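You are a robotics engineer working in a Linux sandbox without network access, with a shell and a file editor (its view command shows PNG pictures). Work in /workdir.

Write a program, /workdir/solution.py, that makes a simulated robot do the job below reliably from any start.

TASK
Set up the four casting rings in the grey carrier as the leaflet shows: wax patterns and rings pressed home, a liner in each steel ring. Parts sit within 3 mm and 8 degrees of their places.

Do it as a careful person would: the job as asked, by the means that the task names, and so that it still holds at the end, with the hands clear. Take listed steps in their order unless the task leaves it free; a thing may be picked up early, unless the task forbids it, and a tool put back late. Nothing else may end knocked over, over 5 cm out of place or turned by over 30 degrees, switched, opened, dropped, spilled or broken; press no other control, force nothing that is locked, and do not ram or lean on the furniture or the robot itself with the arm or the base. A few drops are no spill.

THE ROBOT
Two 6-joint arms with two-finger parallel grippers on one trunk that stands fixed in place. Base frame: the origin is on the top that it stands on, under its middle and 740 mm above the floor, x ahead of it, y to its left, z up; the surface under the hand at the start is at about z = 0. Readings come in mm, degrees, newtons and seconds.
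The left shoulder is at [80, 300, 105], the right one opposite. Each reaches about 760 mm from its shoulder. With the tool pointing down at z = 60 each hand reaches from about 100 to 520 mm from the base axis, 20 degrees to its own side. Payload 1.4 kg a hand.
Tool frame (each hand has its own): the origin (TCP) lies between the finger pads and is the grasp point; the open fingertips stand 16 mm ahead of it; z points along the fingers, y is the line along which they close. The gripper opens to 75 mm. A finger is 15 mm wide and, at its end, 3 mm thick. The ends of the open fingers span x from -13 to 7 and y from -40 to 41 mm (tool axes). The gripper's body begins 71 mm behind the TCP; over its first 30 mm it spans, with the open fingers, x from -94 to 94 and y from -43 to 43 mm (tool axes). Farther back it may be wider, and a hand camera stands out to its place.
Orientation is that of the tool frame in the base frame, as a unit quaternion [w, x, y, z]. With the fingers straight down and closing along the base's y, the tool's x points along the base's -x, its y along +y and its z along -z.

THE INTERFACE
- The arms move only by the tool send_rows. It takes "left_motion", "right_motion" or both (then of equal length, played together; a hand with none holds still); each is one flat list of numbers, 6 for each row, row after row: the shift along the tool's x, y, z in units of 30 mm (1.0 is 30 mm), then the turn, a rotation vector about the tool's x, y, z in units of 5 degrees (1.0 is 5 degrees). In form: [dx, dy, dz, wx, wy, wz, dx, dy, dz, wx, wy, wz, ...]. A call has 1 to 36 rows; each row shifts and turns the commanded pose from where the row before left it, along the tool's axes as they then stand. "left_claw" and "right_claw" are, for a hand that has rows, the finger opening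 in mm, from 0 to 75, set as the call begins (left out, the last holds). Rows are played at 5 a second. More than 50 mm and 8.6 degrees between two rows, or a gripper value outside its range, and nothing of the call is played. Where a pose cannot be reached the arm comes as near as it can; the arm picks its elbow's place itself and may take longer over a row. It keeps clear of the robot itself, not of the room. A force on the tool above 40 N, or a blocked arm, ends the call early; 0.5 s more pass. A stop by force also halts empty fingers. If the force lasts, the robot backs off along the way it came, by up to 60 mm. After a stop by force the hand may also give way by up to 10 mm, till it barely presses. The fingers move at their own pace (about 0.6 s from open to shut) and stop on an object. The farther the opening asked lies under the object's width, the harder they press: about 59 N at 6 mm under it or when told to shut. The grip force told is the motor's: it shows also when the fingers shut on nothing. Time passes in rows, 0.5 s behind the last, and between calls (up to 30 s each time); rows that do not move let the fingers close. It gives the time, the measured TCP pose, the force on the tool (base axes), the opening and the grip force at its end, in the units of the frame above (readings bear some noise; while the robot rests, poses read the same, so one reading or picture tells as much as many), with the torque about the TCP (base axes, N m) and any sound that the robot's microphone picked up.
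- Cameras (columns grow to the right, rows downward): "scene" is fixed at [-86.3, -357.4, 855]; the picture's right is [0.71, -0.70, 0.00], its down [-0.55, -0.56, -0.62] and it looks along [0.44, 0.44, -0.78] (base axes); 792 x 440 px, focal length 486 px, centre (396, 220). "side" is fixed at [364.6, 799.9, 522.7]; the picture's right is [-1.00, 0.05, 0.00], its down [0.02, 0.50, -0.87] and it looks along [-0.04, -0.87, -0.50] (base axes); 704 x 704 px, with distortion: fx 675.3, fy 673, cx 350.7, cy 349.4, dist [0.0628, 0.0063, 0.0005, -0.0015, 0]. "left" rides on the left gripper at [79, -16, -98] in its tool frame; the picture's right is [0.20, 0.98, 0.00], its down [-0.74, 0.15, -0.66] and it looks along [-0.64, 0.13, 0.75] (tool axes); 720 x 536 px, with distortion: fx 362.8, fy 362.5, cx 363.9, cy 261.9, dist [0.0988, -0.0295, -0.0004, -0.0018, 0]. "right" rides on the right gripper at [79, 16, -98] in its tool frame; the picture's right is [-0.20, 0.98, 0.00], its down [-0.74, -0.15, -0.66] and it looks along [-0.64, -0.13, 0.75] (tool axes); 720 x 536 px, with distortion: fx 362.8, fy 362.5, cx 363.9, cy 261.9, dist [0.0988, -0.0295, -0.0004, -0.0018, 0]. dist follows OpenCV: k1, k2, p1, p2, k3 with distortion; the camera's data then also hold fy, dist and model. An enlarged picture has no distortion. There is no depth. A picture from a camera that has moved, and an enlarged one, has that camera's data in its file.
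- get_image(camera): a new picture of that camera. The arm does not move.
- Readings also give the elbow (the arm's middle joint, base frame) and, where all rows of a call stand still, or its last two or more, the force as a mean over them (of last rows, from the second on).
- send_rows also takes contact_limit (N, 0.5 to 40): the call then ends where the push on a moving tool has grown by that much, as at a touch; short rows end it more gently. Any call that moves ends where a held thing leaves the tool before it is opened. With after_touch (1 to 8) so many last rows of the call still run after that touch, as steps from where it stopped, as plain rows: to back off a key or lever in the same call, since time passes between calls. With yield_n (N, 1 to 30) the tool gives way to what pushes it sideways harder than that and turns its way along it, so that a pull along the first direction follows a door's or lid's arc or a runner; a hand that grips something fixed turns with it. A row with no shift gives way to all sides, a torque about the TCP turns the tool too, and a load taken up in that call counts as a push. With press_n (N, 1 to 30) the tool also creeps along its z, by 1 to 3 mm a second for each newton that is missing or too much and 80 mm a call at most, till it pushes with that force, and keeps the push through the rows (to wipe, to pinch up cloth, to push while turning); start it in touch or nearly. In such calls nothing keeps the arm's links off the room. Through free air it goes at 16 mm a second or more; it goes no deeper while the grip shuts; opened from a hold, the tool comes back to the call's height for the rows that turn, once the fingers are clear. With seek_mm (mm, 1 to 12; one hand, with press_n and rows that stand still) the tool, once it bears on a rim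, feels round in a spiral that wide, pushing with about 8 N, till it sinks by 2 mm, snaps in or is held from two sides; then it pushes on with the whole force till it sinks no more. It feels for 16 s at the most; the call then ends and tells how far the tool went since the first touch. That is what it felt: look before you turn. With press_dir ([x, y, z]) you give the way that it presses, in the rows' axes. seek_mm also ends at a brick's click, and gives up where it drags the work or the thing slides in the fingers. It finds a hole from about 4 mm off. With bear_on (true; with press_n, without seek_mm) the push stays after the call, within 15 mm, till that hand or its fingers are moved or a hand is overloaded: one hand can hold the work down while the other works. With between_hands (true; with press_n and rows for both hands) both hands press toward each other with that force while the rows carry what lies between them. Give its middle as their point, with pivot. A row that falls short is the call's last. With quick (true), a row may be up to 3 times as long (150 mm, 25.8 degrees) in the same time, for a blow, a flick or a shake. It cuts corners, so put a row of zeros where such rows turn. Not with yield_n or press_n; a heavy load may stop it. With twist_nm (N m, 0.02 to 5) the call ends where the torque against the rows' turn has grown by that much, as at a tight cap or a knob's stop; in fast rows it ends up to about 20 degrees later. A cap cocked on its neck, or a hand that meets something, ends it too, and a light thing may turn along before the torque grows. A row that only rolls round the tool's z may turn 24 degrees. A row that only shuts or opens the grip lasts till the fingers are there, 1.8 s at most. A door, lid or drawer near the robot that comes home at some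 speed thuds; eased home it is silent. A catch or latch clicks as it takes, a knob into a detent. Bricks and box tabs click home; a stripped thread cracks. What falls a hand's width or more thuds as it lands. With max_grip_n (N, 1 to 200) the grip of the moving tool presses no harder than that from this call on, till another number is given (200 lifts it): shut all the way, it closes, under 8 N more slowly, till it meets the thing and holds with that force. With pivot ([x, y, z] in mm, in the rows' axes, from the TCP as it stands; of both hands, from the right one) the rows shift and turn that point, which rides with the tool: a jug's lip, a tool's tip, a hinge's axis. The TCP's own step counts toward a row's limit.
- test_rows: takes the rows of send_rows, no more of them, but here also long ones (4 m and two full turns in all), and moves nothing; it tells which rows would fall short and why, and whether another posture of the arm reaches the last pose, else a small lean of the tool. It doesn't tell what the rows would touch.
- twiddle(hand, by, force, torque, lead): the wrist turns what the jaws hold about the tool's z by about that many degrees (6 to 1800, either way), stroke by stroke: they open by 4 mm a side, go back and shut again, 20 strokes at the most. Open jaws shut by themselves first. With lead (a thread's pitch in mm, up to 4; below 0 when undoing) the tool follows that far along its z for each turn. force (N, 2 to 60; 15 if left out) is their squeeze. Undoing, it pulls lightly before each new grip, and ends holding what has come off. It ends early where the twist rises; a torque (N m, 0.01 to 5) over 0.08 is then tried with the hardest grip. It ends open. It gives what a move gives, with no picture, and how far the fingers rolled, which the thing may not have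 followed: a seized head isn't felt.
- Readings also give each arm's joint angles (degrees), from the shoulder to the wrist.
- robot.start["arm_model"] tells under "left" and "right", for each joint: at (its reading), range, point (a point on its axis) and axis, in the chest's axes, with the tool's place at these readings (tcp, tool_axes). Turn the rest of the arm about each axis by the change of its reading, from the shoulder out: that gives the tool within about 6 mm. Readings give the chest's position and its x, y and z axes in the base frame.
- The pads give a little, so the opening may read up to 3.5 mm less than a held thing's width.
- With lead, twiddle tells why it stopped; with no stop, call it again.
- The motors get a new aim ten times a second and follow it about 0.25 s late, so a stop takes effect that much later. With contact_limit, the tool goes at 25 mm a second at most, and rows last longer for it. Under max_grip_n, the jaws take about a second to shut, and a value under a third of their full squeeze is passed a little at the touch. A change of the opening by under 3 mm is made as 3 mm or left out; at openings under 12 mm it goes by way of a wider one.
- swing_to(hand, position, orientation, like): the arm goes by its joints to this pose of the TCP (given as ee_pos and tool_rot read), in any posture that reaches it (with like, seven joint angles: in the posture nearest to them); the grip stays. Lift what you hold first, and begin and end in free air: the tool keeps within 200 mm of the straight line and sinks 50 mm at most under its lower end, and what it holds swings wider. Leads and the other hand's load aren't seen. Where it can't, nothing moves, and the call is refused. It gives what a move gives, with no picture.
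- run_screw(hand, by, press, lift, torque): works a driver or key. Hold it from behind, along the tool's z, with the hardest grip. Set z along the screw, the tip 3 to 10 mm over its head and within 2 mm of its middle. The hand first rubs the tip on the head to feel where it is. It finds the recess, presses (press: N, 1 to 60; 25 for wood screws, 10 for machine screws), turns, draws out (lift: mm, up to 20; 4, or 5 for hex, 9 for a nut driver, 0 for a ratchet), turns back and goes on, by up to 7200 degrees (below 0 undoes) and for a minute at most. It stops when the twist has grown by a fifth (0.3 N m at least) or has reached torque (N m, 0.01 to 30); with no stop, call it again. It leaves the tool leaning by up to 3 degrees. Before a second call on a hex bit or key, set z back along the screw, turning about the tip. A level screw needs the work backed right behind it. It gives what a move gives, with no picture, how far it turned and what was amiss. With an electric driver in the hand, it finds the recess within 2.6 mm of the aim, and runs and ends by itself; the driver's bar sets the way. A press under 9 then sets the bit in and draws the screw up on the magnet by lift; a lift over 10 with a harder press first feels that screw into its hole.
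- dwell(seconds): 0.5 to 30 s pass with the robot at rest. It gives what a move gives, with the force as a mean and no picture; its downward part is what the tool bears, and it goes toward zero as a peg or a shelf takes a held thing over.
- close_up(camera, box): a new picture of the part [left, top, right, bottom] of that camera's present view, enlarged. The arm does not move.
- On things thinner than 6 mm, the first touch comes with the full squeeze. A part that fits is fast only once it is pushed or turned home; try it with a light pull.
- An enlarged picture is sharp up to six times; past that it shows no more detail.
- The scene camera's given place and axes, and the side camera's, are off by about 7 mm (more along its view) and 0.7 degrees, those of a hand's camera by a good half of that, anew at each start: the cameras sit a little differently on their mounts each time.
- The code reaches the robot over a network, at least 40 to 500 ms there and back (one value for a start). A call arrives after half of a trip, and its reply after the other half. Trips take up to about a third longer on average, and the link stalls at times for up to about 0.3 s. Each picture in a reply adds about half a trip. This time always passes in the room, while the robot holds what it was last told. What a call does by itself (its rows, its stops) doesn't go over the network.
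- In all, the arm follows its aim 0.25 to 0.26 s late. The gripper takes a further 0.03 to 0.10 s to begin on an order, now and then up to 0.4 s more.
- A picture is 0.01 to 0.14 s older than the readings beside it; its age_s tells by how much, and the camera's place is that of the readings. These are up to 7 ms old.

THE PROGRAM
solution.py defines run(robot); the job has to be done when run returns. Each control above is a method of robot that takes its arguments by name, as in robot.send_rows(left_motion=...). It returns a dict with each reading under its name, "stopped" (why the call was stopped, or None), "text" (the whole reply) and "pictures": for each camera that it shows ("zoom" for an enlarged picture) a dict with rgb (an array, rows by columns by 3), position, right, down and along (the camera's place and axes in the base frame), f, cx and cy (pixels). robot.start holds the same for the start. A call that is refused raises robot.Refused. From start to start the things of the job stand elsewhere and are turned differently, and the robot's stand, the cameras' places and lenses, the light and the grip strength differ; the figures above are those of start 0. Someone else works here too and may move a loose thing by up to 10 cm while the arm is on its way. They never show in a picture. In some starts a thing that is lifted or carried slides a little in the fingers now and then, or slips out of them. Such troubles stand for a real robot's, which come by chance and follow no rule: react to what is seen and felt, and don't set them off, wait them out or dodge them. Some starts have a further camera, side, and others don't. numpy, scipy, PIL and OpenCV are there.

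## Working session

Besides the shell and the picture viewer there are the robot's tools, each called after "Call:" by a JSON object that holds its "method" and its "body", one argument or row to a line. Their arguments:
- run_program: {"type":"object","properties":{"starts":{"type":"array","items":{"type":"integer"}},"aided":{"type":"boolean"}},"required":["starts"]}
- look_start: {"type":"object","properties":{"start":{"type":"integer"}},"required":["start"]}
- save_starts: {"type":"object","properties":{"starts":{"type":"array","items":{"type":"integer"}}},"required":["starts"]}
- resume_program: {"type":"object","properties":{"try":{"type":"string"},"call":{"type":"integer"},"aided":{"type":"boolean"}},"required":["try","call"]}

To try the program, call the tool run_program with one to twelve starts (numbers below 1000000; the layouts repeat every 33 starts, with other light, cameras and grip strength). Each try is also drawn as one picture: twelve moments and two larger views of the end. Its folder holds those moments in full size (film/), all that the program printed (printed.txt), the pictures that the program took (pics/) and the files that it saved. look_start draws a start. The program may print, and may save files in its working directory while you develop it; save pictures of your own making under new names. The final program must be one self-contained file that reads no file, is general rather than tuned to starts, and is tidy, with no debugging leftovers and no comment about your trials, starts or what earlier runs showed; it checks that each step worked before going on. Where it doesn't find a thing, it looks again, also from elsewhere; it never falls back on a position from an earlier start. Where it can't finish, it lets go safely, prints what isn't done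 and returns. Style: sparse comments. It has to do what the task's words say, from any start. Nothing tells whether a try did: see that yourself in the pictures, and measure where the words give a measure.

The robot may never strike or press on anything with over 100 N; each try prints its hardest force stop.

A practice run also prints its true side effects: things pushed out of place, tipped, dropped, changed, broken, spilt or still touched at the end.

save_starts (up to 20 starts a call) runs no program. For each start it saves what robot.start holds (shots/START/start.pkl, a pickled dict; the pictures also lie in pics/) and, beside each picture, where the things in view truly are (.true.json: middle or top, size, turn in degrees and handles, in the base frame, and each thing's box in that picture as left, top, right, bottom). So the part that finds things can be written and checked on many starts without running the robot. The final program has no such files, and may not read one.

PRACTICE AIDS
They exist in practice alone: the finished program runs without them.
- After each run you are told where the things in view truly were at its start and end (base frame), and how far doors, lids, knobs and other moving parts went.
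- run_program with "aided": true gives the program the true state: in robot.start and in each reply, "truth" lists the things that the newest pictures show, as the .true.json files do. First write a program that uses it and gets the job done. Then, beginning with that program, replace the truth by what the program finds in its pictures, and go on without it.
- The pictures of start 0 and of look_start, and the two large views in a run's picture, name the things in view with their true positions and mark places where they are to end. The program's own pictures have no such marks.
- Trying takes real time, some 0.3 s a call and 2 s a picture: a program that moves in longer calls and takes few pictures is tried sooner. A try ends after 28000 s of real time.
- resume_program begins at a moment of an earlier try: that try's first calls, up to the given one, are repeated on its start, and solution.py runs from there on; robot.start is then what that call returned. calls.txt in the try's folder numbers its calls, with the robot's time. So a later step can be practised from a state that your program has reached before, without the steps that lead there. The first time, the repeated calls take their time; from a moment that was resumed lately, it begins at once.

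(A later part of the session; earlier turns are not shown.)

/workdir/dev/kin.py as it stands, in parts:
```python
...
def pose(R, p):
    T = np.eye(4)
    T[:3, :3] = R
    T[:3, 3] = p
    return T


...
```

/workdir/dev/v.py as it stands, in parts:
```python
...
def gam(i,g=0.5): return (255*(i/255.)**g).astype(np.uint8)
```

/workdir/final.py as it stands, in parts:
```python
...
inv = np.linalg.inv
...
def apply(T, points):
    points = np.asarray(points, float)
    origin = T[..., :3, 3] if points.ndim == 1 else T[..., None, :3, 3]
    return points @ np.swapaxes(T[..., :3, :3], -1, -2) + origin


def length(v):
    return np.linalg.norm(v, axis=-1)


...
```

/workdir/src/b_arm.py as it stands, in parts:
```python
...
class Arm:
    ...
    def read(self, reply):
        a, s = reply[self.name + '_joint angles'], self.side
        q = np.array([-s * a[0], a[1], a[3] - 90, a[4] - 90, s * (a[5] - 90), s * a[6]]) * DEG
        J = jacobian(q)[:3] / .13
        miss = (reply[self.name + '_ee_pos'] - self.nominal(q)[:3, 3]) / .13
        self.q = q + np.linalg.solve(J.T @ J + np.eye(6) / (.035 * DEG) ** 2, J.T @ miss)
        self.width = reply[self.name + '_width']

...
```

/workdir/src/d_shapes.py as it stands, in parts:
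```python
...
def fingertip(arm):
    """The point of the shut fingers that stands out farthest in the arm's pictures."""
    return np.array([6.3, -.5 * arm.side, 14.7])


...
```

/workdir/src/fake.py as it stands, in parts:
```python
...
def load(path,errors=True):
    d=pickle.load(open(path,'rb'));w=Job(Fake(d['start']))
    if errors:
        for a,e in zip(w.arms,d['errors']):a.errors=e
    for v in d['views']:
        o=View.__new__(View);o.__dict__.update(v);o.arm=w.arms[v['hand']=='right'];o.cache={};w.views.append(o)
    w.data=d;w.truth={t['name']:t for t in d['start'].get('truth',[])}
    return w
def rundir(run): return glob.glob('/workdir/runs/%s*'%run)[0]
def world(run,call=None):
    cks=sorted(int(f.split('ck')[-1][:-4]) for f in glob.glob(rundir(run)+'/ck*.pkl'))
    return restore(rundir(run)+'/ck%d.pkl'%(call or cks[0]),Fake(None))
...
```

```bash
cd /workdir && cat src/d_shapes.py; sed -n 260,520p runs/046_start4036/log.txt | cut -c1-200 | grep -v -E "around|neighbour" | head -120
```

```text
# ---------------------------------------------------------------- shapes and how they are fitted to pictures

class Shape:
    """Edges and solids of a thing in its own frame, whose z axis points up once it is in place."""

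    def __init__(self, circles=(), walls=(), lumps=(), lines=(), solids=(), colour=None):
        """A lump is a superellipsoid: its pose, half sizes and exponent."""
        self.circles, self.walls, self.lumps, self.lines, self.colour = circles, walls, lumps, lines, colour
        self.solids = np.array(solids, float).reshape(-1, 4)
        if len(solids):
            self.radius, self.height = self.solids[:, 1].max(), self.solids[:, 3].max()
            r = min(self.radius, self.height / 2)
            self.balls = np.array([(0, 0, z, self.radius + .25 * r) for z in (r, self.height - r)])

    def contains(self, points, grow):
        r, z = length(points[..., :2])[..., None], points[..., 2:]
        inner, outer, bottom, top = self.solids.T
        inside = ((r > inner - grow) & (r < outer + grow) & (z > bottom - grow) & (z < top + grow)).any(-1)
        for T, half, power in self.lumps:
            inside |= (abs((points - T[:3, 3]) @ T[:3, :3] / (half + grow)) ** power).sum(-1) < 1
        return inside

    def outline(self, eye, spacing):
        """Points and tangents of the edges that can be seen from an eye."""
        points, tangents, lines = [], [], list(self.lines)
        for *centre, r in self.circles:
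            out, along = spokes(max(16, int(2 * np.pi * r / spacing)))
            points.append(centre + r * out)
            tangents.append(along)
        for T, half, power in self.lumps:
            sight = unit(eye - T[:3, 3])
            across = unit(np.cross(sight, UP))
            out, along = spokes(24) @ np.array([across, np.cross(sight, across), sight])
            p = out @ T[:3, :3] * half
            p = np.sign(p) * abs(p) ** (1 / (power - 1))
            points.append(apply(T, half * p / np.linalg.norm(p, power, -1, True)))
            tangents.append(along)
        for r0, z0, r1, z1 in self.walls:
            cosine = (r0 + (r1 - r0) * (eye[2] - z0) / (z1 - z0)) / length(eye[:2])
            for s in (-1, 1) * int(abs(cosine) < 1):
                angle = np.arctan2(eye[1], eye[0]) + s * np.arccos(cosine)
                out = np.array([np.cos(angle), np.sin(angle), 0])
                lines.append((r0 * out + z0 * UP, r1 * out + z1 * UP))
        for a, b in lines:
            span = np.subtract(b, a)
            count = max(8, int(length(span) / spacing))
            points.append(a + span * (np.arange(count)[:, None] + .5) / count)
            tangents.append(np.tile(unit(span), (count, 1)))
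        points, tangents = np.vstack(points), np.vstack(tangents)
        rays = points[:, None] + unit(eye - points)[:, None] * np.arange(.5, 70, .5)[:, None]
        seen = ~self.contains(rays, -.1).any(-1)
        return points[seen], tangents[seen]


def visible_outline(view, shape, T, spacing, screens=()):
    points, tangents = shape.outline(apply(inv(T), view.eye), spacing)
    world = apply(T, points)
    seen = view.shows(world) & (world[:, 2] > -4)
    for thing in screens:
        seen[seen] = ~thing.hides(view.eye, world[seen])
    return points[seen], tangents[seen]


def fit(views, shape, start, pivot, spread, windows, spacing=2., screens=(), x=np.zeros(6)):
    """Pulls a shape's outline onto the nearest edges. Gives its pose and the share of the outline that matches."""
    spread = np.asarray(spread, float)
    for window in windows:
        T, matches, total = nudged(start, x, pivot), [], 0
        for view in views:
            points, tangents = visible_outline(view, shape, T, spacing, screens)
            if len(points) < 8:
                continue
            reach = max(window * view.f / length(T[:3, 3] - view.eye), 1.8)
            pixels, normals = view.normals(apply(T, points), tangents @ T[:3, :3].T)
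            offset, found = view.nearest_edges(pixels, normals, reach)
            matches.append((view, points[found], pixels[found] + offset[found, None] * normals[found],
                            normals[found] * 3.5 / reach))
            total += len(points)
        if sum(len(m[1]) for m in matches) < 8:
            return start, 0.
        tint = np.concatenate([view.tint(shape.colour, edges) for view, _, edges, _ in matches])

        def misses(x):
            T = nudged(start, x, pivot)
            return np.concatenate([((view.project(apply(T, points)) - edges) * normals).sum(-1)
                                   for view, points, edges, normals in matches])

        for _ in range(4):
            miss = misses(x)
            J = np.array([misses(x + step) - miss for step in np.diag(spread) * 1e-3]).T * 1e3
            weighted = J.T * .25 * tint ** 2 / (1 + miss ** 2)
            x = x - spread * np.linalg.solve(weighted @ J + np.eye(6), weighted @ miss + x / spread)
    return nudged(start, x, pivot), (tint[abs(misses(x)) < 1.5].sum() + 4) / (total + 12)


def support(views, shape, T, slack, screens=()):
    """How strongly the pictures show a shape's outline, from 0 to 1."""
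    found = [view.agreement(apply(T, points), tangents @ T[:3, :3].T, slack, shape.colour)
             for view in views for points, tangents in [visible_outline(view, shape, T, 2., screens)] if len(points)]
    return np.concatenate([np.zeros(25), *found]).mean()


def search(views, shape, T, pivot, spread, screens=(), slack=1.5, finest=.4):
    """Like fit, for a start that may be farther off than the edges lie apart. Gives a pose and a score from 0 to 1."""
    outlines = [(view, *visible_outline(view, shape, T, 2., screens)) for view in views]
    trials, spread = rng.normal(size=(1500, 6)), np.asarray(spread, float)
    for scale in (1, .6, .35):
        poses = nudged(T, trials * spread, pivot)
        scores = [view.agreement(apply(poses, points), tangents @ np.swapaxes(poses[:, :3, :3], 1, 2), slack * scale,
                                 shape.colour) for view, points, tangents in outlines if len(points)]
        scores = np.hstack([np.zeros((len(trials), 5))] + scores).mean(-1)
        best = trials[np.argsort(.004 * (trials ** 2).sum(-1) - scores)[:15]]
        trials = np.repeat(best, 60, 0) + rng.normal(size=(900, 6)) * .3 * scale
    rival = best[length(best - best[0]).argmax()]
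    fits = [fit(views, shape, T, pivot, spread, np.geomspace(window, finest, 4), 1., screens, x * spread)
            for x, window in ((np.zeros(6), 2.5), (best[0], 1.2), (rival, 1.2))]
    fits = [(pose, (share + support(views, shape, pose, .25, screens)) / 2) for pose, share in fits]
    return max(fits, key=lambda pair: pair[1]
               - .004 * ((untwist(inv(pivot) @ pair[0] @ inv(T) @ pivot) / spread) ** 2).sum())


def hunt(views, shape, T, pivot, spread, screens):
    """Like search, for a start that may be far off."""
    for scale, slack in ((1, 3.5), (.3, 1.5)):
        found, score = search(views, shape, T, pivot, np.multiply(spread, scale), screens, slack)
        T, pivot = found, found @ inv(T) @ pivot
    return T, score


COLOURS = ('red', 'green', 'yellow', 'blue')
POCKETS = dict(zip(COLOURS, [(-37, -35), (37, -35), (-37, 35), (37, 35)]))
DISC_RADII = dict(zip(COLOURS, (12.92, 15.92, 18.43, 20.9)))
BASE_RADII = dict(zip(COLOURS, (21.5, 24.5, 27, 29.5)))
POCKET_FLOOR = 8.4
DISCS = Shape(circles=[(*POCKETS[c], POCKET_FLOOR, DISC_RADII[c]) for c in COLOURS])


def find_discs(view):
    """The carrier's pose by its four coloured discs, as this view alone gives it, or None."""
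    blobs, clear = {}, cv2.resize(view.robot_depth(), view.rgb.shape[1::-1], interpolation=cv2.INTER_NEAREST) > 1e5
    for c in COLOURS:
        _, _, stats, centres = cv2.connectedComponentsWithStats(view.colour(c) * clear)
        places = view.on_plane(centres[1:], POCKET_FLOOR)
        depth = (places - view.eye) @ view.pose[:3, 2]
        area = stats[1:, 4] * (depth / view.f) ** 2 * depth / (view.eye[2] - POCKET_FLOOR)
        sized = abs(np.log(np.maximum(area, 1) / (np.pi * DISC_RADII[c] ** 2))) < .75
        blobs[c] = list(centres[1:][sized])
    model = np.array([(*POCKETS[c], POCKET_FLOOR) for c in COLOURS])
    for pixels in itertools.islice(itertools.product(*blobs.values()), 2000):
        places = view.on_plane(np.array(pixels), POCKET_FLOOR)
        a, b = (model[:, :2] @ [1, 1j]), (places - places.mean(0))[:, :2] @ [1, 1j]
        ratio = b @ a.conj() / (a @ a.conj())
        if abs(b - ratio * a).max() > 9 or abs(abs(ratio) - 1) > .25:
            continue
        start = shift(*places.mean(0)[:2]) @ turn(Z, np.angle(ratio))
        spread = np.array([30, 30, 30, .1, .1, .1])
        x = least_squares(lambda x: np.r_[(view.project(apply(start @ twist(x * spread), model)) - pixels).ravel(), x],
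                          np.zeros(6)).x
        T, share = fit([view], DISCS, start @ twist(x * spread), start, spread, (3, 2, 1.2, .6))
        if share > .8 and lean(T) < 15 * DEG:
            return T
    return None


def fingertip(arm):
    """The point of the shut fingers that stands out farthest in the arm's pictures."""
    return np.array([6.3, -.5 * arm.side, 14.7])


def find_fingertip(views):
    """The ray from the camera to the tip of the shut fingers, which stays put in all whole pictures."""
    view = views[0]
    guess = apply(inv(view.arm.mount), fingertip(view.arm))
    left, top = (guess[:2] / guess[2] * view.f + view.centre - 35).astype(int)
    patch = np.percentile([v.rgb[top:top + 70, left:left + 70, 1] for v in views], 65, 0)
    patch = cv2.resize(patch, None, fx=4, fy=4)
    blobs = ndimage.label(patch < np.percentile(patch, [4, 60]).mean())[0]
    rows, columns = np.nonzero(blobs == np.bincount(blobs[-1], minlength=2)[1:].argmax() + 1)
    if not len(rows) or rows.min() == 0:
        return None
    pixel = np.array([columns[rows < rows.min() + 16].mean(), rows.min()]) / 4 - .375 + [left, top]
    return (pixel - view.centre) / view.f


def calibrate(arms, sightings):
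    """Finds both arms' errors and the carrier's place from (view, carrier as the camera saw it) pairs."""
    guess = sightings[0][0].pose @ sightings[0][1]
    guess = shift(*guess[:2, 3]) @ turn(Z, np.arctan2(guess[1, 0], guess[0, 0]))
    groups = [[s for s in sightings if s[0].arm is arm] for arm in arms]
    size = len(ERROR_MEAN)

    def unpack(x):
        return ERROR_MEAN + x[3:].reshape(2, size) * ERROR_SPREAD, guess @ shift(*x[:2] * 10) @ turn(Z, x[2] * DEG)

    def misses(x):
        errors, carrier = unpack(x)
        out = []
        for arm, e, group in zip(arms, errors, groups):
            if group:
                q, strain, seen = (np.array(a) for a in zip(*[(v.q, v.strain, T) for v, T in group]))
                miss = untwist(inv(carrier) @ arm.tool_at(q, strain, e) @ arm.lens_pose(e) @ seen)
                far = np.maximum(length(seen[:, :3, 3]) / 250, 1)[:, None]
                out.append(miss / (np.array([.4, .4, .4, .15 * DEG, .15 * DEG, .12 * DEG]) * far ** 1.5))
        return np.vstack(out)

    def fingertip_misses(x):
        return np.ravel([(p[:2] - p[2] * arm.fingertip) / .3 for arm, e in zip(arms, unpack(x)[0])
                         if arm.fingertip is not None for p in [apply(inv(arm.lens_pose(e)), fingertip(arm))]])

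    x, weights = np.zeros(3 + 2 * size), 1.
    for softness in (30, 10, 4, 3, 3):
        x = least_squares(lambda x: np.r_[(misses(x) * weights).ravel(), fingertip_misses(x), x[3:]], x, max_nfev=4).x
        weights = 1 / np.sqrt(1 + (length(misses(x))[:, None] / softness) ** 2 / 2)
    errors, carrier = unpack(x)
    for arm, e in zip(arms, errors):
        arm.errors = e
    return carrier, length(misses(x))
[709] carrier [277.  184.2] 0.62
[709] found [('yellow sprue base', array([317.1, 496.9,  11.8]), 0), ('large steel ring', array([ 55.1, 126.1,  27.9]), 3)]
[715] #157 inspect share 0.63 [323.  493.1  10.4] 0.7 -0.89
[715] plan yellow sprue base worth 20.0 left tilt 1 roll 0 False Grip(height=15.5, girth=np.float64(54.0), opening=np.float64(63.0), by=None) 0
[718] #169 pregrasp share 0.87
[722] grasp miss [-1.7  0.1  1.   0.3  0.1  2.6] -0.97
[724] width 51.0 54.0
[727] #170 held share 0.84 [-0.7 -1.   0.3  0.2 -0.5  1.4]
[727] fitting 15.0 tilt 2
[730] #171 anchor share 0.76 [ 0.9 -0.5  2.4]
[730] #172 held share 0.86 [ 0.  -0.  -0.  -0.1  0.   1.8]
[733] #173 anchor share 0.74 [0.4 0.  2.4]
[733] #174 held share 0.85 [-0.   0.  -0.   0.1  0.   0.7]
[733] off hover [ 0.9  0.9  2.9 -0.  -0.5  0. ]
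[736] #175 anchor share 0.71 [ 1.  -0.2  2.7]
[736] #176 held share 0.85 [ 0.  -0.  -0.  -0.   0.   0.7]
[736] off hover [-0.3  0.2  0.  -0.1 -0.1  0. ]
[738] lowered [ 0.8  1.1 -5.9]
[739] #177 anchor share 0.71 [ 0.9 -0.2  2.9]
[739] #178 held share 0.86 [-0.3  0.  -0.  -0.3  5.2  0.3]
[739] seen at [-0.1  0.7 -6. ] 5.8
[741] #179 anchor share 0.73 [ 1.2 -0.3  2.7]
[741] #180 held share 0.87 [ 0.  -0.  -0.1  0.1 -1.7  0.7]
[741] seen at [ 1.3  1.5 -6.4] after easing 4.26
[747] #181 anchor share 0.78 [1.8 0.  1.5]
[747] #182 review share 0.90 [ 0.3  0.3 -0.6] 0.48 [90. 90.]
[747] ===== red wax pattern t=1366 cpu=512 rss=536
[755] #183 inspect share 0.75 [393.5 114.5   4.8] 86.45 0.97
[755] plan red wax pattern worth 15.0 left tilt 15 roll 0 True Grip(height=32, girth=10.0, opening=28.0, by=None) 0
[758] #184 pregrasp share 0.70
[763] grasp miss [ 0.7 -0.1  1.1 -0.4  0.3 -0.7] -1.31
[765] width 0.0 10.0
[765] SETBACK red wax pattern the grip missed it
[770] ===== red wax pattern t=1393 cpu=518 rss=536
[776] #185 inspect share 0.69 [391.7 114.7   0.3] 85.82 -3.48
[833] carrier [277.5 178.9] 0.55
[833] carrier [276.8 183.7] 0.56
[833] found [('red wax pattern', array([390. , 116. ,   2.6]), 2)]
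[839] #191 inspect share 0.66 [393.1 116.6  -1. ] 86.52 -4.85
[839] plan red wax pattern worth 10.0 left tilt 15 roll 0 True Grip(height=32, girth=10.0, opening=28.0, by=None) 0
[842] #192 pregrasp share 0.54
[847] grasp miss [-0.1 -0.8 -0.1 -0.3  0.2 -2.1] 0.08
[849] width 0.0 10.0
[849] SETBACK red wax pattern the grip missed it
[854] ===== green wax pattern t=1517 cpu=555 rss=536
[862] #193 inspect share 0.69 [461.  515.1   5. ] 86.26 0.94
[862] plan green wax pattern worth 13.8 left tilt 38 roll 0 False Grip(height=32, girth=19.548000000000002, opening=37.548, by=None) 0
[865] #194 pregrasp share 0.62
[870] grasp miss [ 0.7 -0.4  0.3  0.6  0.5 -0.1] -0.76
[872] width 0.0 19.55
[872] SETBACK green wax pattern the grip missed it
[877] ===== green wax pattern t=1551 cpu=563 rss=536
[883] #195 inspect share 0.71 [461.1 521.3   1.2] 86.34 -2.76
[883] plan green wax pattern worth 13.8 left tilt 38 roll 0 False Grip(height=32, girth=19.548000000000002, opening=37.548, by=None) 0
[886] #196 pregrasp share 0.61
[892] grasp miss [ 0.1 -0.3 -0.4  0.7  0.2  0.2] 0.19
[894] width 0.0 19.55
[894] SETBACK green wax pattern the grip missed it
[899] ===== yellow wax pattern t=1575 cpu=567 rss=536
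[905] #197 inspect share 0.24 [250.1 395.4   9.5] 65.32 0.8
[905] plan yellow wax pattern worth 20.0 left tilt 15 roll 0 False Grip(height=32, girth=21.858, opening=39.858000000000004, by=None) 0
[908] #203 pregrasp share 0.61
[912] grasp miss [ 0.1  0.6  0.8 -0.5  0.  -3.6] -0.77
[914] width 18.4 21.86
[916] fitting 15.0 tilt 61
[922] !! send_rows stopped in row 3 (left hand): the held thing left the tool; the commanded pose is now the measured one []
[922] short ["right joints allow a turn about the tool's z of: [160.0, -70.0]", 'stopped in row 3 (left hand): the held thing left the tool; the commanded pose is now the measured one'] [ 36.3  30.8 -
[926] #204 anchor share 0.85 [-6.4 -1.3 -3.5]
[926] #205 held share 0.18 [-1.8  1.1 -1.8 -2.6  1.1  4.5]
[926] SETBACK yellow wax pattern it cannot be made out in the fingers
[930] ===== yellow wax pattern t=1643 cpu=590 rss=536
[930] Traceback (most recent call last):
  File "solution.py", line 2366, in run
    experiment(w) if 'experiment' in globals() else w.work()
                                                    ~~~~~~^^
  File "solution.py", line 2249, in work
    checkpoint(self, part)
    ~~~~~~~~~~^^^^^^^^^^^^
  File "solution.py", line 2334, in checkpoint
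    raise RuntimeError('too many calls')
RuntimeError: too many calls
```

```bash
cd /workdir && cat src/fake.py; cat > t40.py <<'E'
import glob,pickle,numpy as np,re
np.set_printoptions(precision=1,suppress=True,linewidth=220)
sc=np.r_[1,1,1,[57.3]*3,1,1,1,[57.3]*3,[57.3]*6,[57.3]*12]
for d in sorted(glob.glob('runs/04[0-26]*')+glob.glob('runs/03[7-9]*')):
    c=sorted(glob.glob(d+'/ck*.pkl'),key=lambda f:int(re.findall(r'ck(\d+)',f)[0]))
    if not c: continue
    k=pickle.load(open(c[0],'rb'))
    for a,n in zip(k['arms'],'LR'):
        e=a['errors']*sc
        print(d[5:].ljust(14),n,'base',e[:6],'cam',e[6:12],'off',e[12:18],'tip',a.get('fingertip'))
E
python3 t40.py
```

```text
import pickle,glob,sys
sys.path.insert(0,'/workdir/dev')
from v import mont,gam
for f in sorted(glob.glob('/workdir/src/[a-x]_*.py')): exec(compile(open(f).read(),f,'exec'))
np.set_printoptions(precision=2,suppress=True,linewidth=170)
def note(*a): print(*[round(float(x),2) if isinstance(x,(float,np.floating)) else x for x in a])
class Fake:
    class Refused(Exception):pass
    def __init__(s,start): s.start=start
def load(path,errors=True):
    d=pickle.load(open(path,'rb'));w=Job(Fake(d['start']))
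    if errors:
        for a,e in zip(w.arms,d['errors']):a.errors=e
    for v in d['views']:
        o=View.__new__(View);o.__dict__.update(v);o.arm=w.arms[v['hand']=='right'];o.cache={};w.views.append(o)
    w.data=d;w.truth={t['name']:t for t in d['start'].get('truth',[])}
    return w
def rundir(run): return glob.glob('/workdir/runs/%s*'%run)[0]
def world(run,call=None):
    cks=sorted(int(f.split('ck')[-1][:-4]) for f in glob.glob(rundir(run)+'/ck*.pkl'))
    return restore(rundir(run)+'/ck%d.pkl'%(call or cks[0]),Fake(None))
def shot(w,run,n):
    d=pickle.load(open(rundir(run)+'/v%03d.pkl'%n,'rb'));V=[]
    for v in d['views']:
        o=View.__new__(View);o.__dict__.update(v);o.arm=w.arms[v['arm']=='right'];o.cache={};V.append(o)
    P={p.name:p for p in w.parts};P['carrier']=w.carrier;S=[]
    for name,pose in d['screens']:P[name].pose=pose;S.append(P[name])
    P[d['name']].squash=d.get('squash')
    return V,P[d['name']],d['pose'],S
def draw(v,shape,T,screens=(),g=.6):
    im=gam(v.rgb,g).copy();pts,_=visible_outline(v,shape,T,2.,screens)
    for p in v.project(apply(T,pts)):cv2.circle(im,(int(round(p[0]*8)),int(round(p[1]*8))),10,(255,0,255),-1,cv2.LINE_AA,3)
    return im
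037_start142   L base [-5.3  1.2  2.8  0.5  0.1 -0.1] cam [ 1.6 -0.2  5.8 -0.1  0.6  0.4] off [-2.5 -0.3 -0.2 -5.2 -1.8 -2.5] tip [-0.  -0.1]
037_start142   R base [ 5.3 -1.2 -2.   0.4 -0.9 -0.1] cam [-2.7 -0.7 -1.8 -0.2  0.1 -0.1] off [-2.5  0.4  0.6  4.6 -1.5 -0.2] tip [ 0.  -0.1]
037_start157   L base [-1.2  1.3 -2.  -0.1 -1.3 -0.1] cam [ 0.6 -1.9  4.9 -0.1  0.1  0.2] off [-1.1  0.2  0.8  2.   0.2 -2.9] tip [-0.  -0.1]
037_start157   R base [ 1.2 -1.3 -2.1  0.  -1.3  0. ] cam [-3.   2.7 -3.5 -0.1 -0.5 -0.2] off [ 0.  -0.5  0.5  3.7 -0.8 -1.8] tip [ 0.  -0.2]
037_start41    L base [-0.4 -1.1  0.4  0.1 -1.  -0. ] cam [-2.4 -2.3  4.5  0.4  0.1 -0.3] off [-0.2 -0.1  0.6 -1.4  1.1 -0.8] tip [ 0.  -0.1]
037_start41    R base [ 0.4  1.1  0.7 -0.1 -0.5 -0. ] cam [ 1.7 -0.2  1.7 -0.4 -0.1  0.1] off [-0.2 -0.5  0.8 -1.5  1.   1.9] tip [-0.  -0.1]
037_start44    L base [ 0.9 -2.8 -1.5 -0.  -1.1  0. ] cam [-1.5 -0.4 -0.9 -0.2  0.1 -0. ] off [ 0.2  0.3  0.7  2.8  2.5 -3.3] tip [ 0.  -0.1]
037_start44    R base [-0.9  2.8 -3.6  0.  -0.4  0. ] cam [-0.7 -3.4  0.6  0.2 -0.6 -0.5] off [ 0.7 -0.3 -0.3  1.4  0.2 -1.3] tip [ 0.  -0.1]
037_start45    L base [-0.4 -0.5  1.1  0.1 -0.7 -0. ] cam [-3.8  1.6  0.9 -0.2  0.2  0.2] off [-0.2  0.1  0.1 -2.6 -0.5 -2.5] tip [ 0.  -0.2]
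037_start45    R base [ 0.4  0.5 -1.2  0.  -0.9 -0. ] cam [ 3.7  3.   3.6  0.2 -0.2 -0.1] off [-0.2  0.2 -0.2 -1.1 -0.6  0.1] tip [-0.  -0.2]
037_start47    L base [ 2.6 -3.   0.1  0.1 -0.8  0.1] cam [ 4.2 -1.3 -3.8 -0.6 -0.1 -0.3] off [ 1.3 -0.1  0.3  0.4 -1.  -1.6] tip [-0.  -0.1]
037_start47    R base [-2.6  3.  -0.7  0.1 -0.7  0.1] cam [ 1.5  3.4  8.5 -0.  -0.   0. ] off [ 1.3  0.1 -0.4 -2.1 -1.8  4.3] tip [-0.  -0.2]
039_start48    L base [ 1.9  2.9 -4.2  0.4 -1.3  0.1] cam [-1.8 -4.  -1.6  0.   0.2 -0.3] off [ 1.4  0.6 -0.3  2.5 -0.6  3.1] tip [ 0.  -0.1]
039_start48    R base [-1.9 -2.9 -2.6 -0.1 -0.8  0. ] cam [-1.4  2.  -9.9 -0.4 -0.3 -0.1] off [ 0.3  0.2 -0.8 -1.   2.6 -0.7] tip [ 0.  -0.1]
039_start49    L base [-1.7  2.4 -0.6 -0.  -0.7 -0. ] cam [-4.6  0.2  0.8 -0.5  0.1  0. ] off [-0.8  0.4 -0.4 -0.3 -0.3 -1.1] tip [ 0.  -0.1]
039_start49    R base [ 1.7 -2.4 -1.3  0.  -0.4 -0. ] cam [ 3.2 -1.5 -6.6 -0.1  0.3 -0.2] off [-0.8 -0.  -0.3  2.5  1.  -2.2] tip [-0.  -0.1]
039_start50    L base [-3.3  1.  -1.9 -0.  -1.2 -0.1] cam [ 1.  -0.7  9.4 -0.3  0.3  0.2] off [-1.8  0.6 -0.2  0.2  3.5  2.4] tip [-0.  -0.1]
039_start50    R base [ 3.3 -1.  -1.5 -0.2 -0.9 -0.1] cam [-2.8  1.6  3.4  0.1 -0.2  0.2] off [-1.2  0.5  0.6  3.7  1.1 -2.9] tip [ 0.  -0.2]
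039_start51    L base [-3.2  4.9 -0.3  0.2 -1.  -0.1] cam [-6.3  4.7  9.3 -0.1 -0.1 -0.2] off [-1.1  0.6 -0.8 -3.  -0.8 -0.3] tip [ 0.1 -0.2]
039_start51    R base [ 3.2 -4.9 -1.  -0.3 -0.8 -0.1] cam [-1.9  1.5  3.3 -0.1  0.   0.3] off [-1.7 -0.   0.2  0.7  2.8 -2.9] tip [ 0.  -0.2]
039_start52    L base [ 2.1  0.4 -3.8  0.1 -1.5  0. ] cam [ 5.2  1.  -3.6 -0.3  0.4  0.1] off [ 0.8  0.9 -0.3  4.2  1.1  2.7] tip [-0.  -0.1]
039_start52    R base [-2.1 -0.4 -0.7 -0.  -1.   0.1] cam [-1.  -0.8  6.5  0.2  0.2  0.1] off [ 1.2  0.5 -0.1 -0.6  1.2  6.3] tip [-0.  -0.1]
039_start53    L base [-0.  -0.8  0.   0.1 -0.7 -0. ] cam [-2.2 -3.  -4.1 -0.2  0.1  0.1] off [-0.2 -0.2  0.4 -0.4  1.1 -2.3] tip [ 0.  -0.1]
039_start53    R base [ 0.   0.8  1.9 -0.1 -0.7  0. ] cam [ 1.4 -2.5 -7.3  0.3 -0.3 -0.2] off [ 0.1  0.6 -0.2 -0.2  0.4  2.8] tip [-0.  -0.1]
040_start54    L base [-2.1 -0.5  1.6 -0.1 -0.6 -0.1] cam [ 0.5 -4.   2.7 -0.3  0.1  0. ] off [-1.3  0.  -0.1 -5.2 -0.6 -3.8] tip [ 0.  -0.1]
040_start54    R base [ 2.1  0.5  2.1  0.  -0.3 -0. ] cam [ 1.2 -2.3 -7.1 -0.2 -0.1  0.2] off [-0.7 -0.2  0.2 -1.5 -2.9 -2.1] tip [-0.  -0.1]
040_start56    L base [-1.6 -3.5 -2.4  0.1 -0.7 -0.1] cam [ 2.9 -1.1  4.6 -0.3 -0.  -0.2] off [-1.1 -0.1  0.   1.6  0.7 -3.5] tip [-0.  -0.1]
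040_start56    R base [ 1.6  3.5 -2.8  0.2 -1.1 -0. ] cam [-1.1  0.9 -5.1  0.2 -0.2 -0.2] off [-0.5  0.9  0.1  4.7 -2.7  2.3] tip [ 0.  -0.1]
040_start57    L base [-2.7  0.4 -0.2 -0.  -1.2 -0.1] cam [-2.4 -1.7 -2.4  0.  -0.1 -0.2] off [-0.9  0.7 -0.1 -1.  -0.3 -0.3] tip [ 0.  -0.1]
040_start57    R base [ 2.7 -0.4 -3.4 -0.4 -1.  -0.1] cam [ 2.2 -0.7  5.1 -0.2  0.1  0.1] off [-1.5  1.1 -0.6  4.   0.7 -1.1] tip [-0.  -0.1]
040_start59    L base [-1.3  0.3 -1.7 -0.  -0.6 -0. ] cam [-2.2 -2.1  3.4 -0.1  0.1  0. ] off [-0.9  0.2 -0.8 -0.9 -0.2  2.2] tip [ 0.  -0.1]
040_start59    R base [ 1.3 -0.3  1.2  0.1 -1.4 -0. ] cam [ 2.5 -3.3  1.2  0.   0.1  0.1] off [-0.3  0.6  0.8  0.8 -2.6 -3.4] tip [-0.  -0.1]
040_start60    L base [-2.7  2.5 -0.5 -0.  -0.7 -0.1] cam [ 1.9  0.1 -5.1 -0.1 -0.  -0.2] off [-0.9  0.  -0.  -1.  -0.2 -0.8] tip [-0.  -0.1]
040_start60    R base [ 2.7 -2.5 -3.6 -0.1 -1.  -0.1] cam [ 1.   0.7  5.6  0.   0.1 -0. ] off [-1.5  0.3 -0.1  3.2  2.1 -2.4] tip [-0.  -0.1]
040_start82    L base [-1.6  2.3 -1.3 -0.  -0.8 -0. ] cam [ 2.   1.   1.  -0.2  0.  -0.1] off [-0.7  0.4 -0.3 -0.3 -0.3 -0.9] tip [-0.  -0.1]
040_start82    R base [ 1.6 -2.3  0.8  0.1 -0.2 -0. ] cam [ 5.4  2.   2.4 -0.2 -0.2  0.2] off [-0.7 -0.2  0.1  2.1  0.8 -2.3] tip [-0.  -0.2]
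041_start61    L base [ 0.3 -0.6 -1.8  0.  -1.  -0. ] cam [ 2.4 -0.6 -6.3  0.1 -0.3 -0.4] off [-0.1  0.5 -0.1  1.9  2.6  0.4] tip [-0.  -0.1]
041_start61    R base [-0.3  0.6  1.3 -0.2 -1.3  0. ] cam [-4.6  0.4 -9.4  0.1 -0.2 -0.1] off [ 0.4  0.6  0.3 -0.1  0.7 -0.7] tip [ 0.  -0.1]
041_start62    L base [ 0.   2.2 -1.3  0.  -0.9  0. ] cam [ 0.7 -0.5 -0.9 -0.5 -0.  -0.3] off [ 0.1  0.1  0.3 -0.1 -0.7  6.3] tip [ 0.  -0.1]
041_start62    R base [-0.  -2.2  0.7 -0.  -1.3 -0. ] cam [ 2.  -1.3  9.  -0.6  0.3  0.1] off [-0.   0.3  0.8 -0.5 -0.   0.2] tip [-0.  -0.1]
041_start63    L base [-0.9 -0.2 -0.7 -0.2 -1.1 -0. ] cam [ 0.7  2.3  0.2 -0.1  0.1 -0.2] off [-0.7  0.1  0.5 -0.6  1.5  2.1] tip [-0.  -0.2]
041_start63    R base [ 0.9  0.2 -2.3 -0.4 -0.6 -0. ] cam [-6.4 -1.8 -1.2 -0.2 -0.2  0.2] off [-0.  -0.5 -0.   1.9 -1.3 -3.3] tip [ 0.  -0.1]
041_start64    L base [ 0.9 -0.8 -1.8  0.1 -0.4  0. ] cam [-1.3 -2.2  2.9 -0.  -0.   0.1] off [ 0.4 -0.6  0.2  0.3 -0.3 -0.6] tip [ 0.  -0.1]
041_start64    R base [-0.9  0.8 -1.1 -0.  -1.4  0. ] cam [ 0.9 -1.6  1.3 -0.2  0.1 -0.1] off [ 0.4  0.6 -0.2 -0.8 -0.7  1.6] tip [-0.  -0.1]
041_start65    L base [ 1.3 -1.4 -2.9 -0.  -1.3  0. ] cam [ 2.1  0.1  1.9  0.   0.1 -0.2] off [ 0.5  0.5 -0.1  1.2 -0.1 -0.7] tip [-0.  -0.1]
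041_start65    R base [-1.3  1.4 -0.4  0.1 -0.8  0. ] cam [-3.7  4.8  0.7 -0.1  0.2 -0. ] off [ 0.7  0.2 -0.1 -0.4 -1.5  1.7] tip [ 0.  -0.2]
041_start66    L base [ 1.2 -0.3 -0.1  0.  -0.7  0. ] cam [-1.9 -5.5  0.4  0.  -0.2 -0. ] off [ 0.7 -0.1  0.2 -1.6 -0.5  0.9] tip [ 0.  -0.1]
041_start66    R base [-1.2  0.3 -1.3 -0.1 -1.1  0. ] cam [-3.   4.2  7.5  0.1 -0.2  0.2] off [ 0.4  0.4 -0.7 -2.8 -0.5 -0.6] tip [ 0.  -0.2]
042_start36    L base [ 0.9  2.1 -4.  -0.1 -0.5  0. ] cam [-7.5 -1.7 -2.1 -0.   1.1 -0.8] off [ 0.6 -0.3  0.2  3.2  0.7  3.3] tip [ 0.1 -0.1]
042_start36    R base [-0.9 -2.1 -2.9 -0.3 -0.5  0. ] cam [-1.4 -2.1 -0.2 -0.3  0.1 -0. ] off [ 0.2  0.3 -0.9  2.2  1.5  1.3] tip [ 0.  -0.1]
042_start38    L base [-1.6 -0.7  2.4  0.5 -0.8 -0. ] cam [ 0.  -1.6 -6.4  0.1  0.2 -0. ] off [-0.5 -0.   0.2 -5.1 -2.2  1. ] tip [ 0.  -0.1]
042_start38    R base [ 1.6  0.7 -1.5  0.  -0.5 -0.1] cam [-0.1  3.3  4.3  0.1 -0.1  0.1] off [-1.1 -0.1 -0.5 -0.4 -1.1  1.7] tip [-0.  -0.2]
042_start39    L base [-3.   3.6  1.8  0.3 -0.  -0.1] cam [ 0.3  4.8 -8.9  0.1  0.1 -0.1] off [-1.3 -0.4 -0.  -3.  -2.6  1.6] tip [ 0.  -0.2]
042_start39    R base [ 3.  -3.6 -2.6  0.1 -0.3 -0.1] cam [ 5.4  1.1  2.9 -0.1  0.3  0.2] off [-1.4 -0.  -0.3  4.  -1.7 -1.3] tip [-0.1 -0.2]
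042_start46    L base [-2.  -3.2  0.8  0.2 -0.6 -0.1] cam [ 1.3  0.7 -7.   0.1  0.2 -0. ] off [-1.6  0.1 -0.3  0.1  1.9 -4.6] tip [-0.  -0.1]
042_start46    R base [ 2.   3.2 -3.1 -0.1 -0.8 -0. ] cam [ 1.4 -1.9 -7.6  0.2 -0.2 -0.1] off [-0.3  0.4 -0.3  3.6 -1.3  2.4] tip [-0.  -0.1]
042_start95    L base [ 0.   2.  -1.5  0.  -0.9  0. ] cam [ 0.2  2.8 -4.5  0.1 -0.  -0.3] off [ 0.1  0.   0.1  0.1 -0.7  6.1] tip [ 0.  -0.2]
042_start95    R base [-0.  -2.   0.4 -0.1 -1.2 -0. ] cam [-0.9 -1.3  0.4 -0.1  0.3  0.2] off [-0.1  0.4  0.7 -0.4 -0.   0.3] tip [-0.  -0.1]
042_start96    L base [-0.8  0.1 -1.3 -0.2 -1.1 -0. ] cam [ 3.  -0.3 -1.7 -0.1  0.6  0. ] off [-0.7  0.3  0.5 -0.4  1.5  2.2] tip [-0.  -0.1]
042_start96    R base [ 0.8 -0.1 -1.7  0.  -0.7 -0. ] cam [-3.5 -1.3 -7.1  0.3 -0.3  0. ] off [-0.  -0.  -0.   1.7 -1.4 -3.4] tip [ 0.  -0.1]
046_start4036  L base [-4.7 -0.3 -4.4  0.5  0.  -0.1] cam [-3.2  0.2 -7.4 -0.1  0.8 -0.8] off [-2.3 -1.2  1.1 -5.6 -1.7 -3.7] tip [ 0.  -0.1]
046_start4036  R base [ 4.7  0.3 -1.7  0.5 -1.  -0.1] cam [ 0.9  1.9  1.1 -0.   0.2 -0. ] off [-2.2  0.5  0.7  4.6 -1.4 -0.2] tip [-0.  -0.2]
```

```bash
cd /workdir && ls runs/046_start4036/pics | head -8; cat runs/046_start4036/pics/$(ls runs/046_start4036/pics | grep json | sed -n 8p); cat > t41.py <<'E'
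exec(open('/workdir/src/fake.py').read())
import json
run=sys.argv[1]
w=world(run)
F=sorted(glob.glob(rundir(run)+'/pics/*_zoom.png'),key=lambda f:int(f.split('/')[-1].split('_')[0]))
ims=[]
for a,fs in zip(w.arms,(F[:10],F[10:17])):
    print(a.name,a.fingertip)
    J=json.load(open(fs[0][:-4]+'.json'))
    R=[cv2.imread(f)[...,::-1] for f in fs]
    f,c=J['f'],np.array([J['cx'],J['cy']])
    g=apply(inv(a.mount),fingertip(a));g=g[:2]/g[2]*f+c
    l,t=(g-60).astype(int)
    p=np.percentile([r[t:t+120,l:l+120] for r in R],65,0).astype(np.uint8)
    p=gam(cv2.resize(p,None,fx=5,fy=5),.6).copy()
    px=(a.fingertip*f+c-[l,t]+.5)*5
    cv2.circle(p,tuple(px.astype(int)),4,(255,0,0),-1)
    cv2.rectangle(p,(125,125),(475,475),(0,0,255),1)
    ims.append(p)
cv2.imwrite('m1.png',np.hstack(ims)[...,::-1])
E
python3 t41.py 046_start4036
```

```text
000_left.json
000_left.png
000_right.json
000_right.png
000_scene.json
000_scene.png
000_side.json
000_side.png
{"position": [330.0, 149.9, 370.6], "right": [-0.9144, -0.4034, 0.0348], "down": [-0.3969, 0.9101, 0.1183], "along": [-0.0794, 0.0943, -0.9924], "f": 380.7, "cx": 361.9, "cy": 263.9, "age_s": 0.021}left [ 0.02 -0.14]
right [-0.02 -0.15]
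```

View /workdir/m1.png

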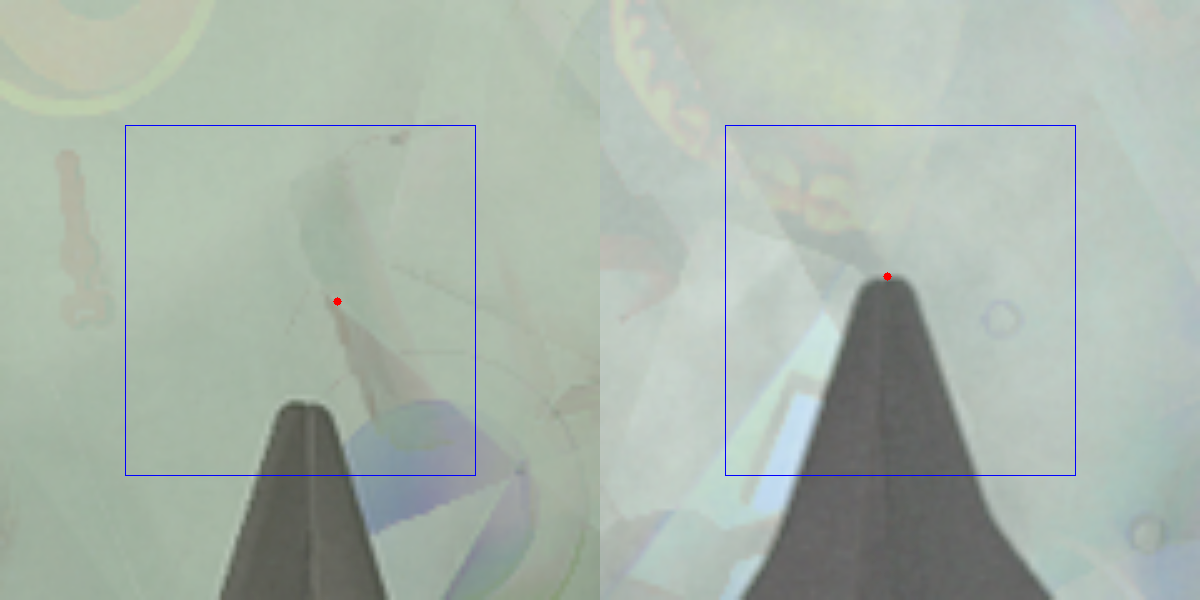

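```bash
cd /workdir && cat > t42.py <<'E'
exec(open('/workdir/src/fake.py').read())
import json,os
out={}
for d in sorted(glob.glob('/workdir/runs/0*')):
    F=sorted(glob.glob(d+'/pics/*_zoom.png'),key=lambda f:int(f.split('/')[-1].split('_')[0]))[:17]
    if len(F)<17 or not os.path.exists(d+'/pics/000_left.json'): continue
    J=[json.load(open(f[:-4]+'.json')) for f in F]
    for name,side in (('left',1),('right',-1)):
        L=json.load(open(d+'/pics/000_%s.json'%name))
        k=[i for i,j in enumerate(J) if abs(j['cx']-L['cx'])<.6 and abs(j['cy']-L['cy'])<.6 and abs(j['f']/L['f']-1)<.1]
        if len(k)<5 or len(k)>11: 
            continue
        R=[cv2.imread(F[i])[100:340,240:480,::-1] for i in k]
        if any(r.shape!=(240,240,3) for r in R): continue
        out[d.split('/')[-1],side]=(np.array(R),J[k[0]]['f'],np.array([J[k[0]]['cx']-240,J[k[0]]['cy']-100]))
print(len(out))
pickle.dump(out,open('/tmp/tips.pkl','wb'))
E
python3 t42.py; ls runs | wc -l; cat runs/046_start4036/pics/000_left.json; ls runs/046_start4036/pics | sed -n 9,14p
```

```text
0
84
{"position": [109.4, 608.3, 207.0], "right": [-0.2221, 0.9751, 0.0041], "down": [0.7347, 0.1646, 0.658], "along": [0.6409, 0.1491, -0.753], "f": 362.8, "cx": 363.9, "cy": 261.9, "fy": 362.5, "dist": [0.0988, -0.0295, -0.0004, -0.0018, 0], "model": "radial", "age_s": 0.02}011_zoom.json
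011_zoom.png
014_zoom.json
014_zoom.png
018_zoom.json
018_zoom.png
```

```bash
cd /workdir && cat > t42.py <<'E'
exec(open('/workdir/src/fake.py').read())
import json,os
out={}
for d in sorted(glob.glob('/workdir/runs/0*')):
    F=sorted(glob.glob(d+'/pics/*_zoom.png'),key=lambda f:int(f.split('/')[-1].split('_')[0]))[:17]
    if len(F)<17: continue
    J=[json.load(open(f[:-4]+'.json')) for f in F]
    key=[(j['f'],j['cx'],j['cy']) for j in J]
    for side,ref in ((1,0),(-1,12)):
        k=[i for i in range(17) if key[i]==key[ref] and ((i<10) if side>0 else i>=10)]
        if len(k)<5: continue
        R=[cv2.imread(F[i])[100:340,240:480,::-1] for i in k]
        if any(r.shape!=(240,240,3) for r in R) or J[ref]['f']>450: continue
        out[d.split('/')[-1],side]=(np.array(R),J[k[0]]['f'],np.array([J[k[0]]['cx']-240,J[k[0]]['cy']-100]))
print(len(out))
pickle.dump(out,open('/tmp/tips.pkl','wb'))
E
python3 t42.py
cat > t43.py <<'E'
exec(open('/workdir/src/fake.py').read())
D=pickle.load(open('/tmp/tips.pkl','rb'))
w=world('046')
old=find_fingertip
def new(views):
    view = views[0]
    guess = apply(inv(view.arm.mount), fingertip(view.arm))
    left, top = (guess[:2] / guess[2] * view.f + view.centre - 50).astype(int)
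    patch = np.percentile([v.rgb[top:top + 120, left:left + 100, 1] for v in views], 65, 0)
    patch = cv2.resize(patch, None, fx=4, fy=4)
    finger = np.percentile(patch[-40:], 10)
    blobs = ndimage.label(patch < (finger + np.percentile(patch[:200], 50)) / 2)[0]
    rows, columns = np.nonzero(blobs == np.bincount(blobs[-1], minlength=2)[1:].argmax() + 1)
    if not len(rows) or rows.min() == 0:
        return None
    pixel = np.array([columns[rows < rows.min() + 16].mean(), rows.min()]) / 4 - .375 + [left, top]
    return (pixel - view.centre) / view.f
class V: pass
ims=[];off=[]
for (run,side),(R,f,c) in D.items():
    vs=[]
    for r in R:
        v=V();v.rgb,v.f,v.centre,v.arm=r,f,c,w.arms[side<0];vs.append(v)
    a,b=old(vs),new(vs)
    g=apply(inv(vs[0].arm.mount),fingertip(vs[0].arm));g=g[:2]/g[2]
    if b is not None: off.append((b-g)*f)
    P=np.percentile(R[...,1],65,0)
    px=(b*f+c).astype(int) if b is not None else None
    dark=P[px[1]+4:px[1]+10,px[0]-1:px[0]+2].mean() if b is not None else 0
    light=P[px[1]-12:px[1]-3,px[0]-8:px[0]+9].min() if b is not None else 0
    if a is None or b is None or abs(a-b).max()*f>.6 or dark/light>.6: print(run,side,a,b,None if a is None or b is None else (a-b)*f,round(dark),round(light))
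off=np.array(off);print(len(off),off.mean(0),off.std(0),off.min(0),off.max(0))
E
python3 t43.py
```

```text
134
042_start36 1 [ 0.05 -0.12] [ 0.03 -0.12] [6.46 0.  ] 55 175
045_start4036 1 [ 0.04 -0.12] [ 0.01 -0.09] [ 13.89 -13.25] 49 123
046_start4036 1 [ 0.02 -0.14] [ 0.01 -0.09] [  6.72 -19.75] 49 110
134 [-0.27 -0.19] [7.77 7.74] [-18.31 -19.33] [20.6  18.67]
```

```bash
cd /workdir && cat >> t43.py <<'E'
ims=[]
for (run,side),(R,f,c) in D.items():
    vs=[]
    for r in R:
        v=V();v.rgb,v.f,v.centre,v.arm=r,f,c,w.arms[side<0];vs.append(v)
    b=new(vs)*f+c
    g=apply(inv(vs[0].arm.mount),fingertip(vs[0].arm));g=g[:2]/g[2]*f+c
    l,t=(g-50).astype(int)
    p=np.percentile(R[:,t:t+120,l:l+100],65,0).astype(np.uint8)
    p=gam(cv2.resize(p,None,fx=2,fy=2),.6).copy()
    cv2.circle(p,tuple(((b-[l,t]+.5)*2).astype(int)),2,(255,0,0),-1)
    cv2.putText(p,run[4:]+'LR'[side<0],(2,12),0,.4,(0,0,0),1)
    ims.append((length(b-g)+30*('start36' in run and side>0),p))
ims=[p for _,p in sorted(ims,key=lambda e:-e[0])[:21]]
cv2.imwrite('m1.png',np.vstack([np.hstack(ims[i:i+7]) for i in (0,7,14)])[...,::-1])
E
python3 t43.py >/dev/null
cat > t44.py <<'E'
exec(open('/workdir/src/fake.py').read())
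seen=set()
for d in sorted(glob.glob('/workdir/runs/0[34]*'))[::-1]:
    s=int(d.split('start')[-1])%33
    if s in seen or not glob.glob(d+'/ck*.pkl'): continue
    try: w=world(d.split('/')[-1])
    except Exception as e: continue
    seen.add(s)
    g=w.clutter.ground[w.clutter.table];g=g[(g[:,0]>170)&(g[:,0]<440)]
    print(s,w.carrier.pose[:2,3].round(),'edge',g[:,1].max(),'max place',round(330+max(0,w.carrier.pose[1,3]-200)))
E
python3 t44.py
```

```text
10 [278. 182.] edge 825.0 max place 330
30 [246. 259.] edge 825.0 max place 389
29 [247.   7.] edge 825.0 max place 330
13 [291.   7.] edge 825.0 max place 330
6 [294.  29.] edge 825.0 max place 330
5 [288.  11.] edge 825.0 max place 330
3 [286. 112.] edge 825.0 max place 330
0 [264.  19.] edge 825.0 max place 330
32 [270.  51.] edge 825.0 max place 330
31 [247.  28.] edge 825.0 max place 330
28 [291. 215.] edge 825.0 max place 345
16 [297. 209.] edge 825.0 max place 339
27 [211.   5.] edge 825.0 max place 330
26 [258. -20.] edge 825.0 max place 330
24 [301. 214.] edge 825.0 max place 344
23 [213.  16.] edge 825.0 max place 330
21 [317.  61.] edge 825.0 max place 330
20 [297. 106.] edge 825.0 max place 330
19 [290.  14.] edge 825.0 max place 330
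18 [294.  -0.] edge 825.0 max place 330
17 [277.  62.] edge 825.0 max place 330
15 [243.   9.] edge 825.0 max place 330
14 [252. 187.] edge 825.0 max place 330
12 [355.  10.] edge 825.0 max place 330
11 [288.  17.] edge 825.0 max place 330
8 [321. 111.] edge 825.0 max place 330
25 [244. 448.] edge 825.0 max place 578
22 [296. 342.] edge 825.0 max place 472
9 [220.  30.] edge 825.0 max place 330
7 [293.  12.] edge 825.0 max place 330
2 [316. 312.] edge 825.0 max place 442
4 [280. 129.] edge 825.0 max place 330
1 [205.  23.] edge 825.0 max place 330
```

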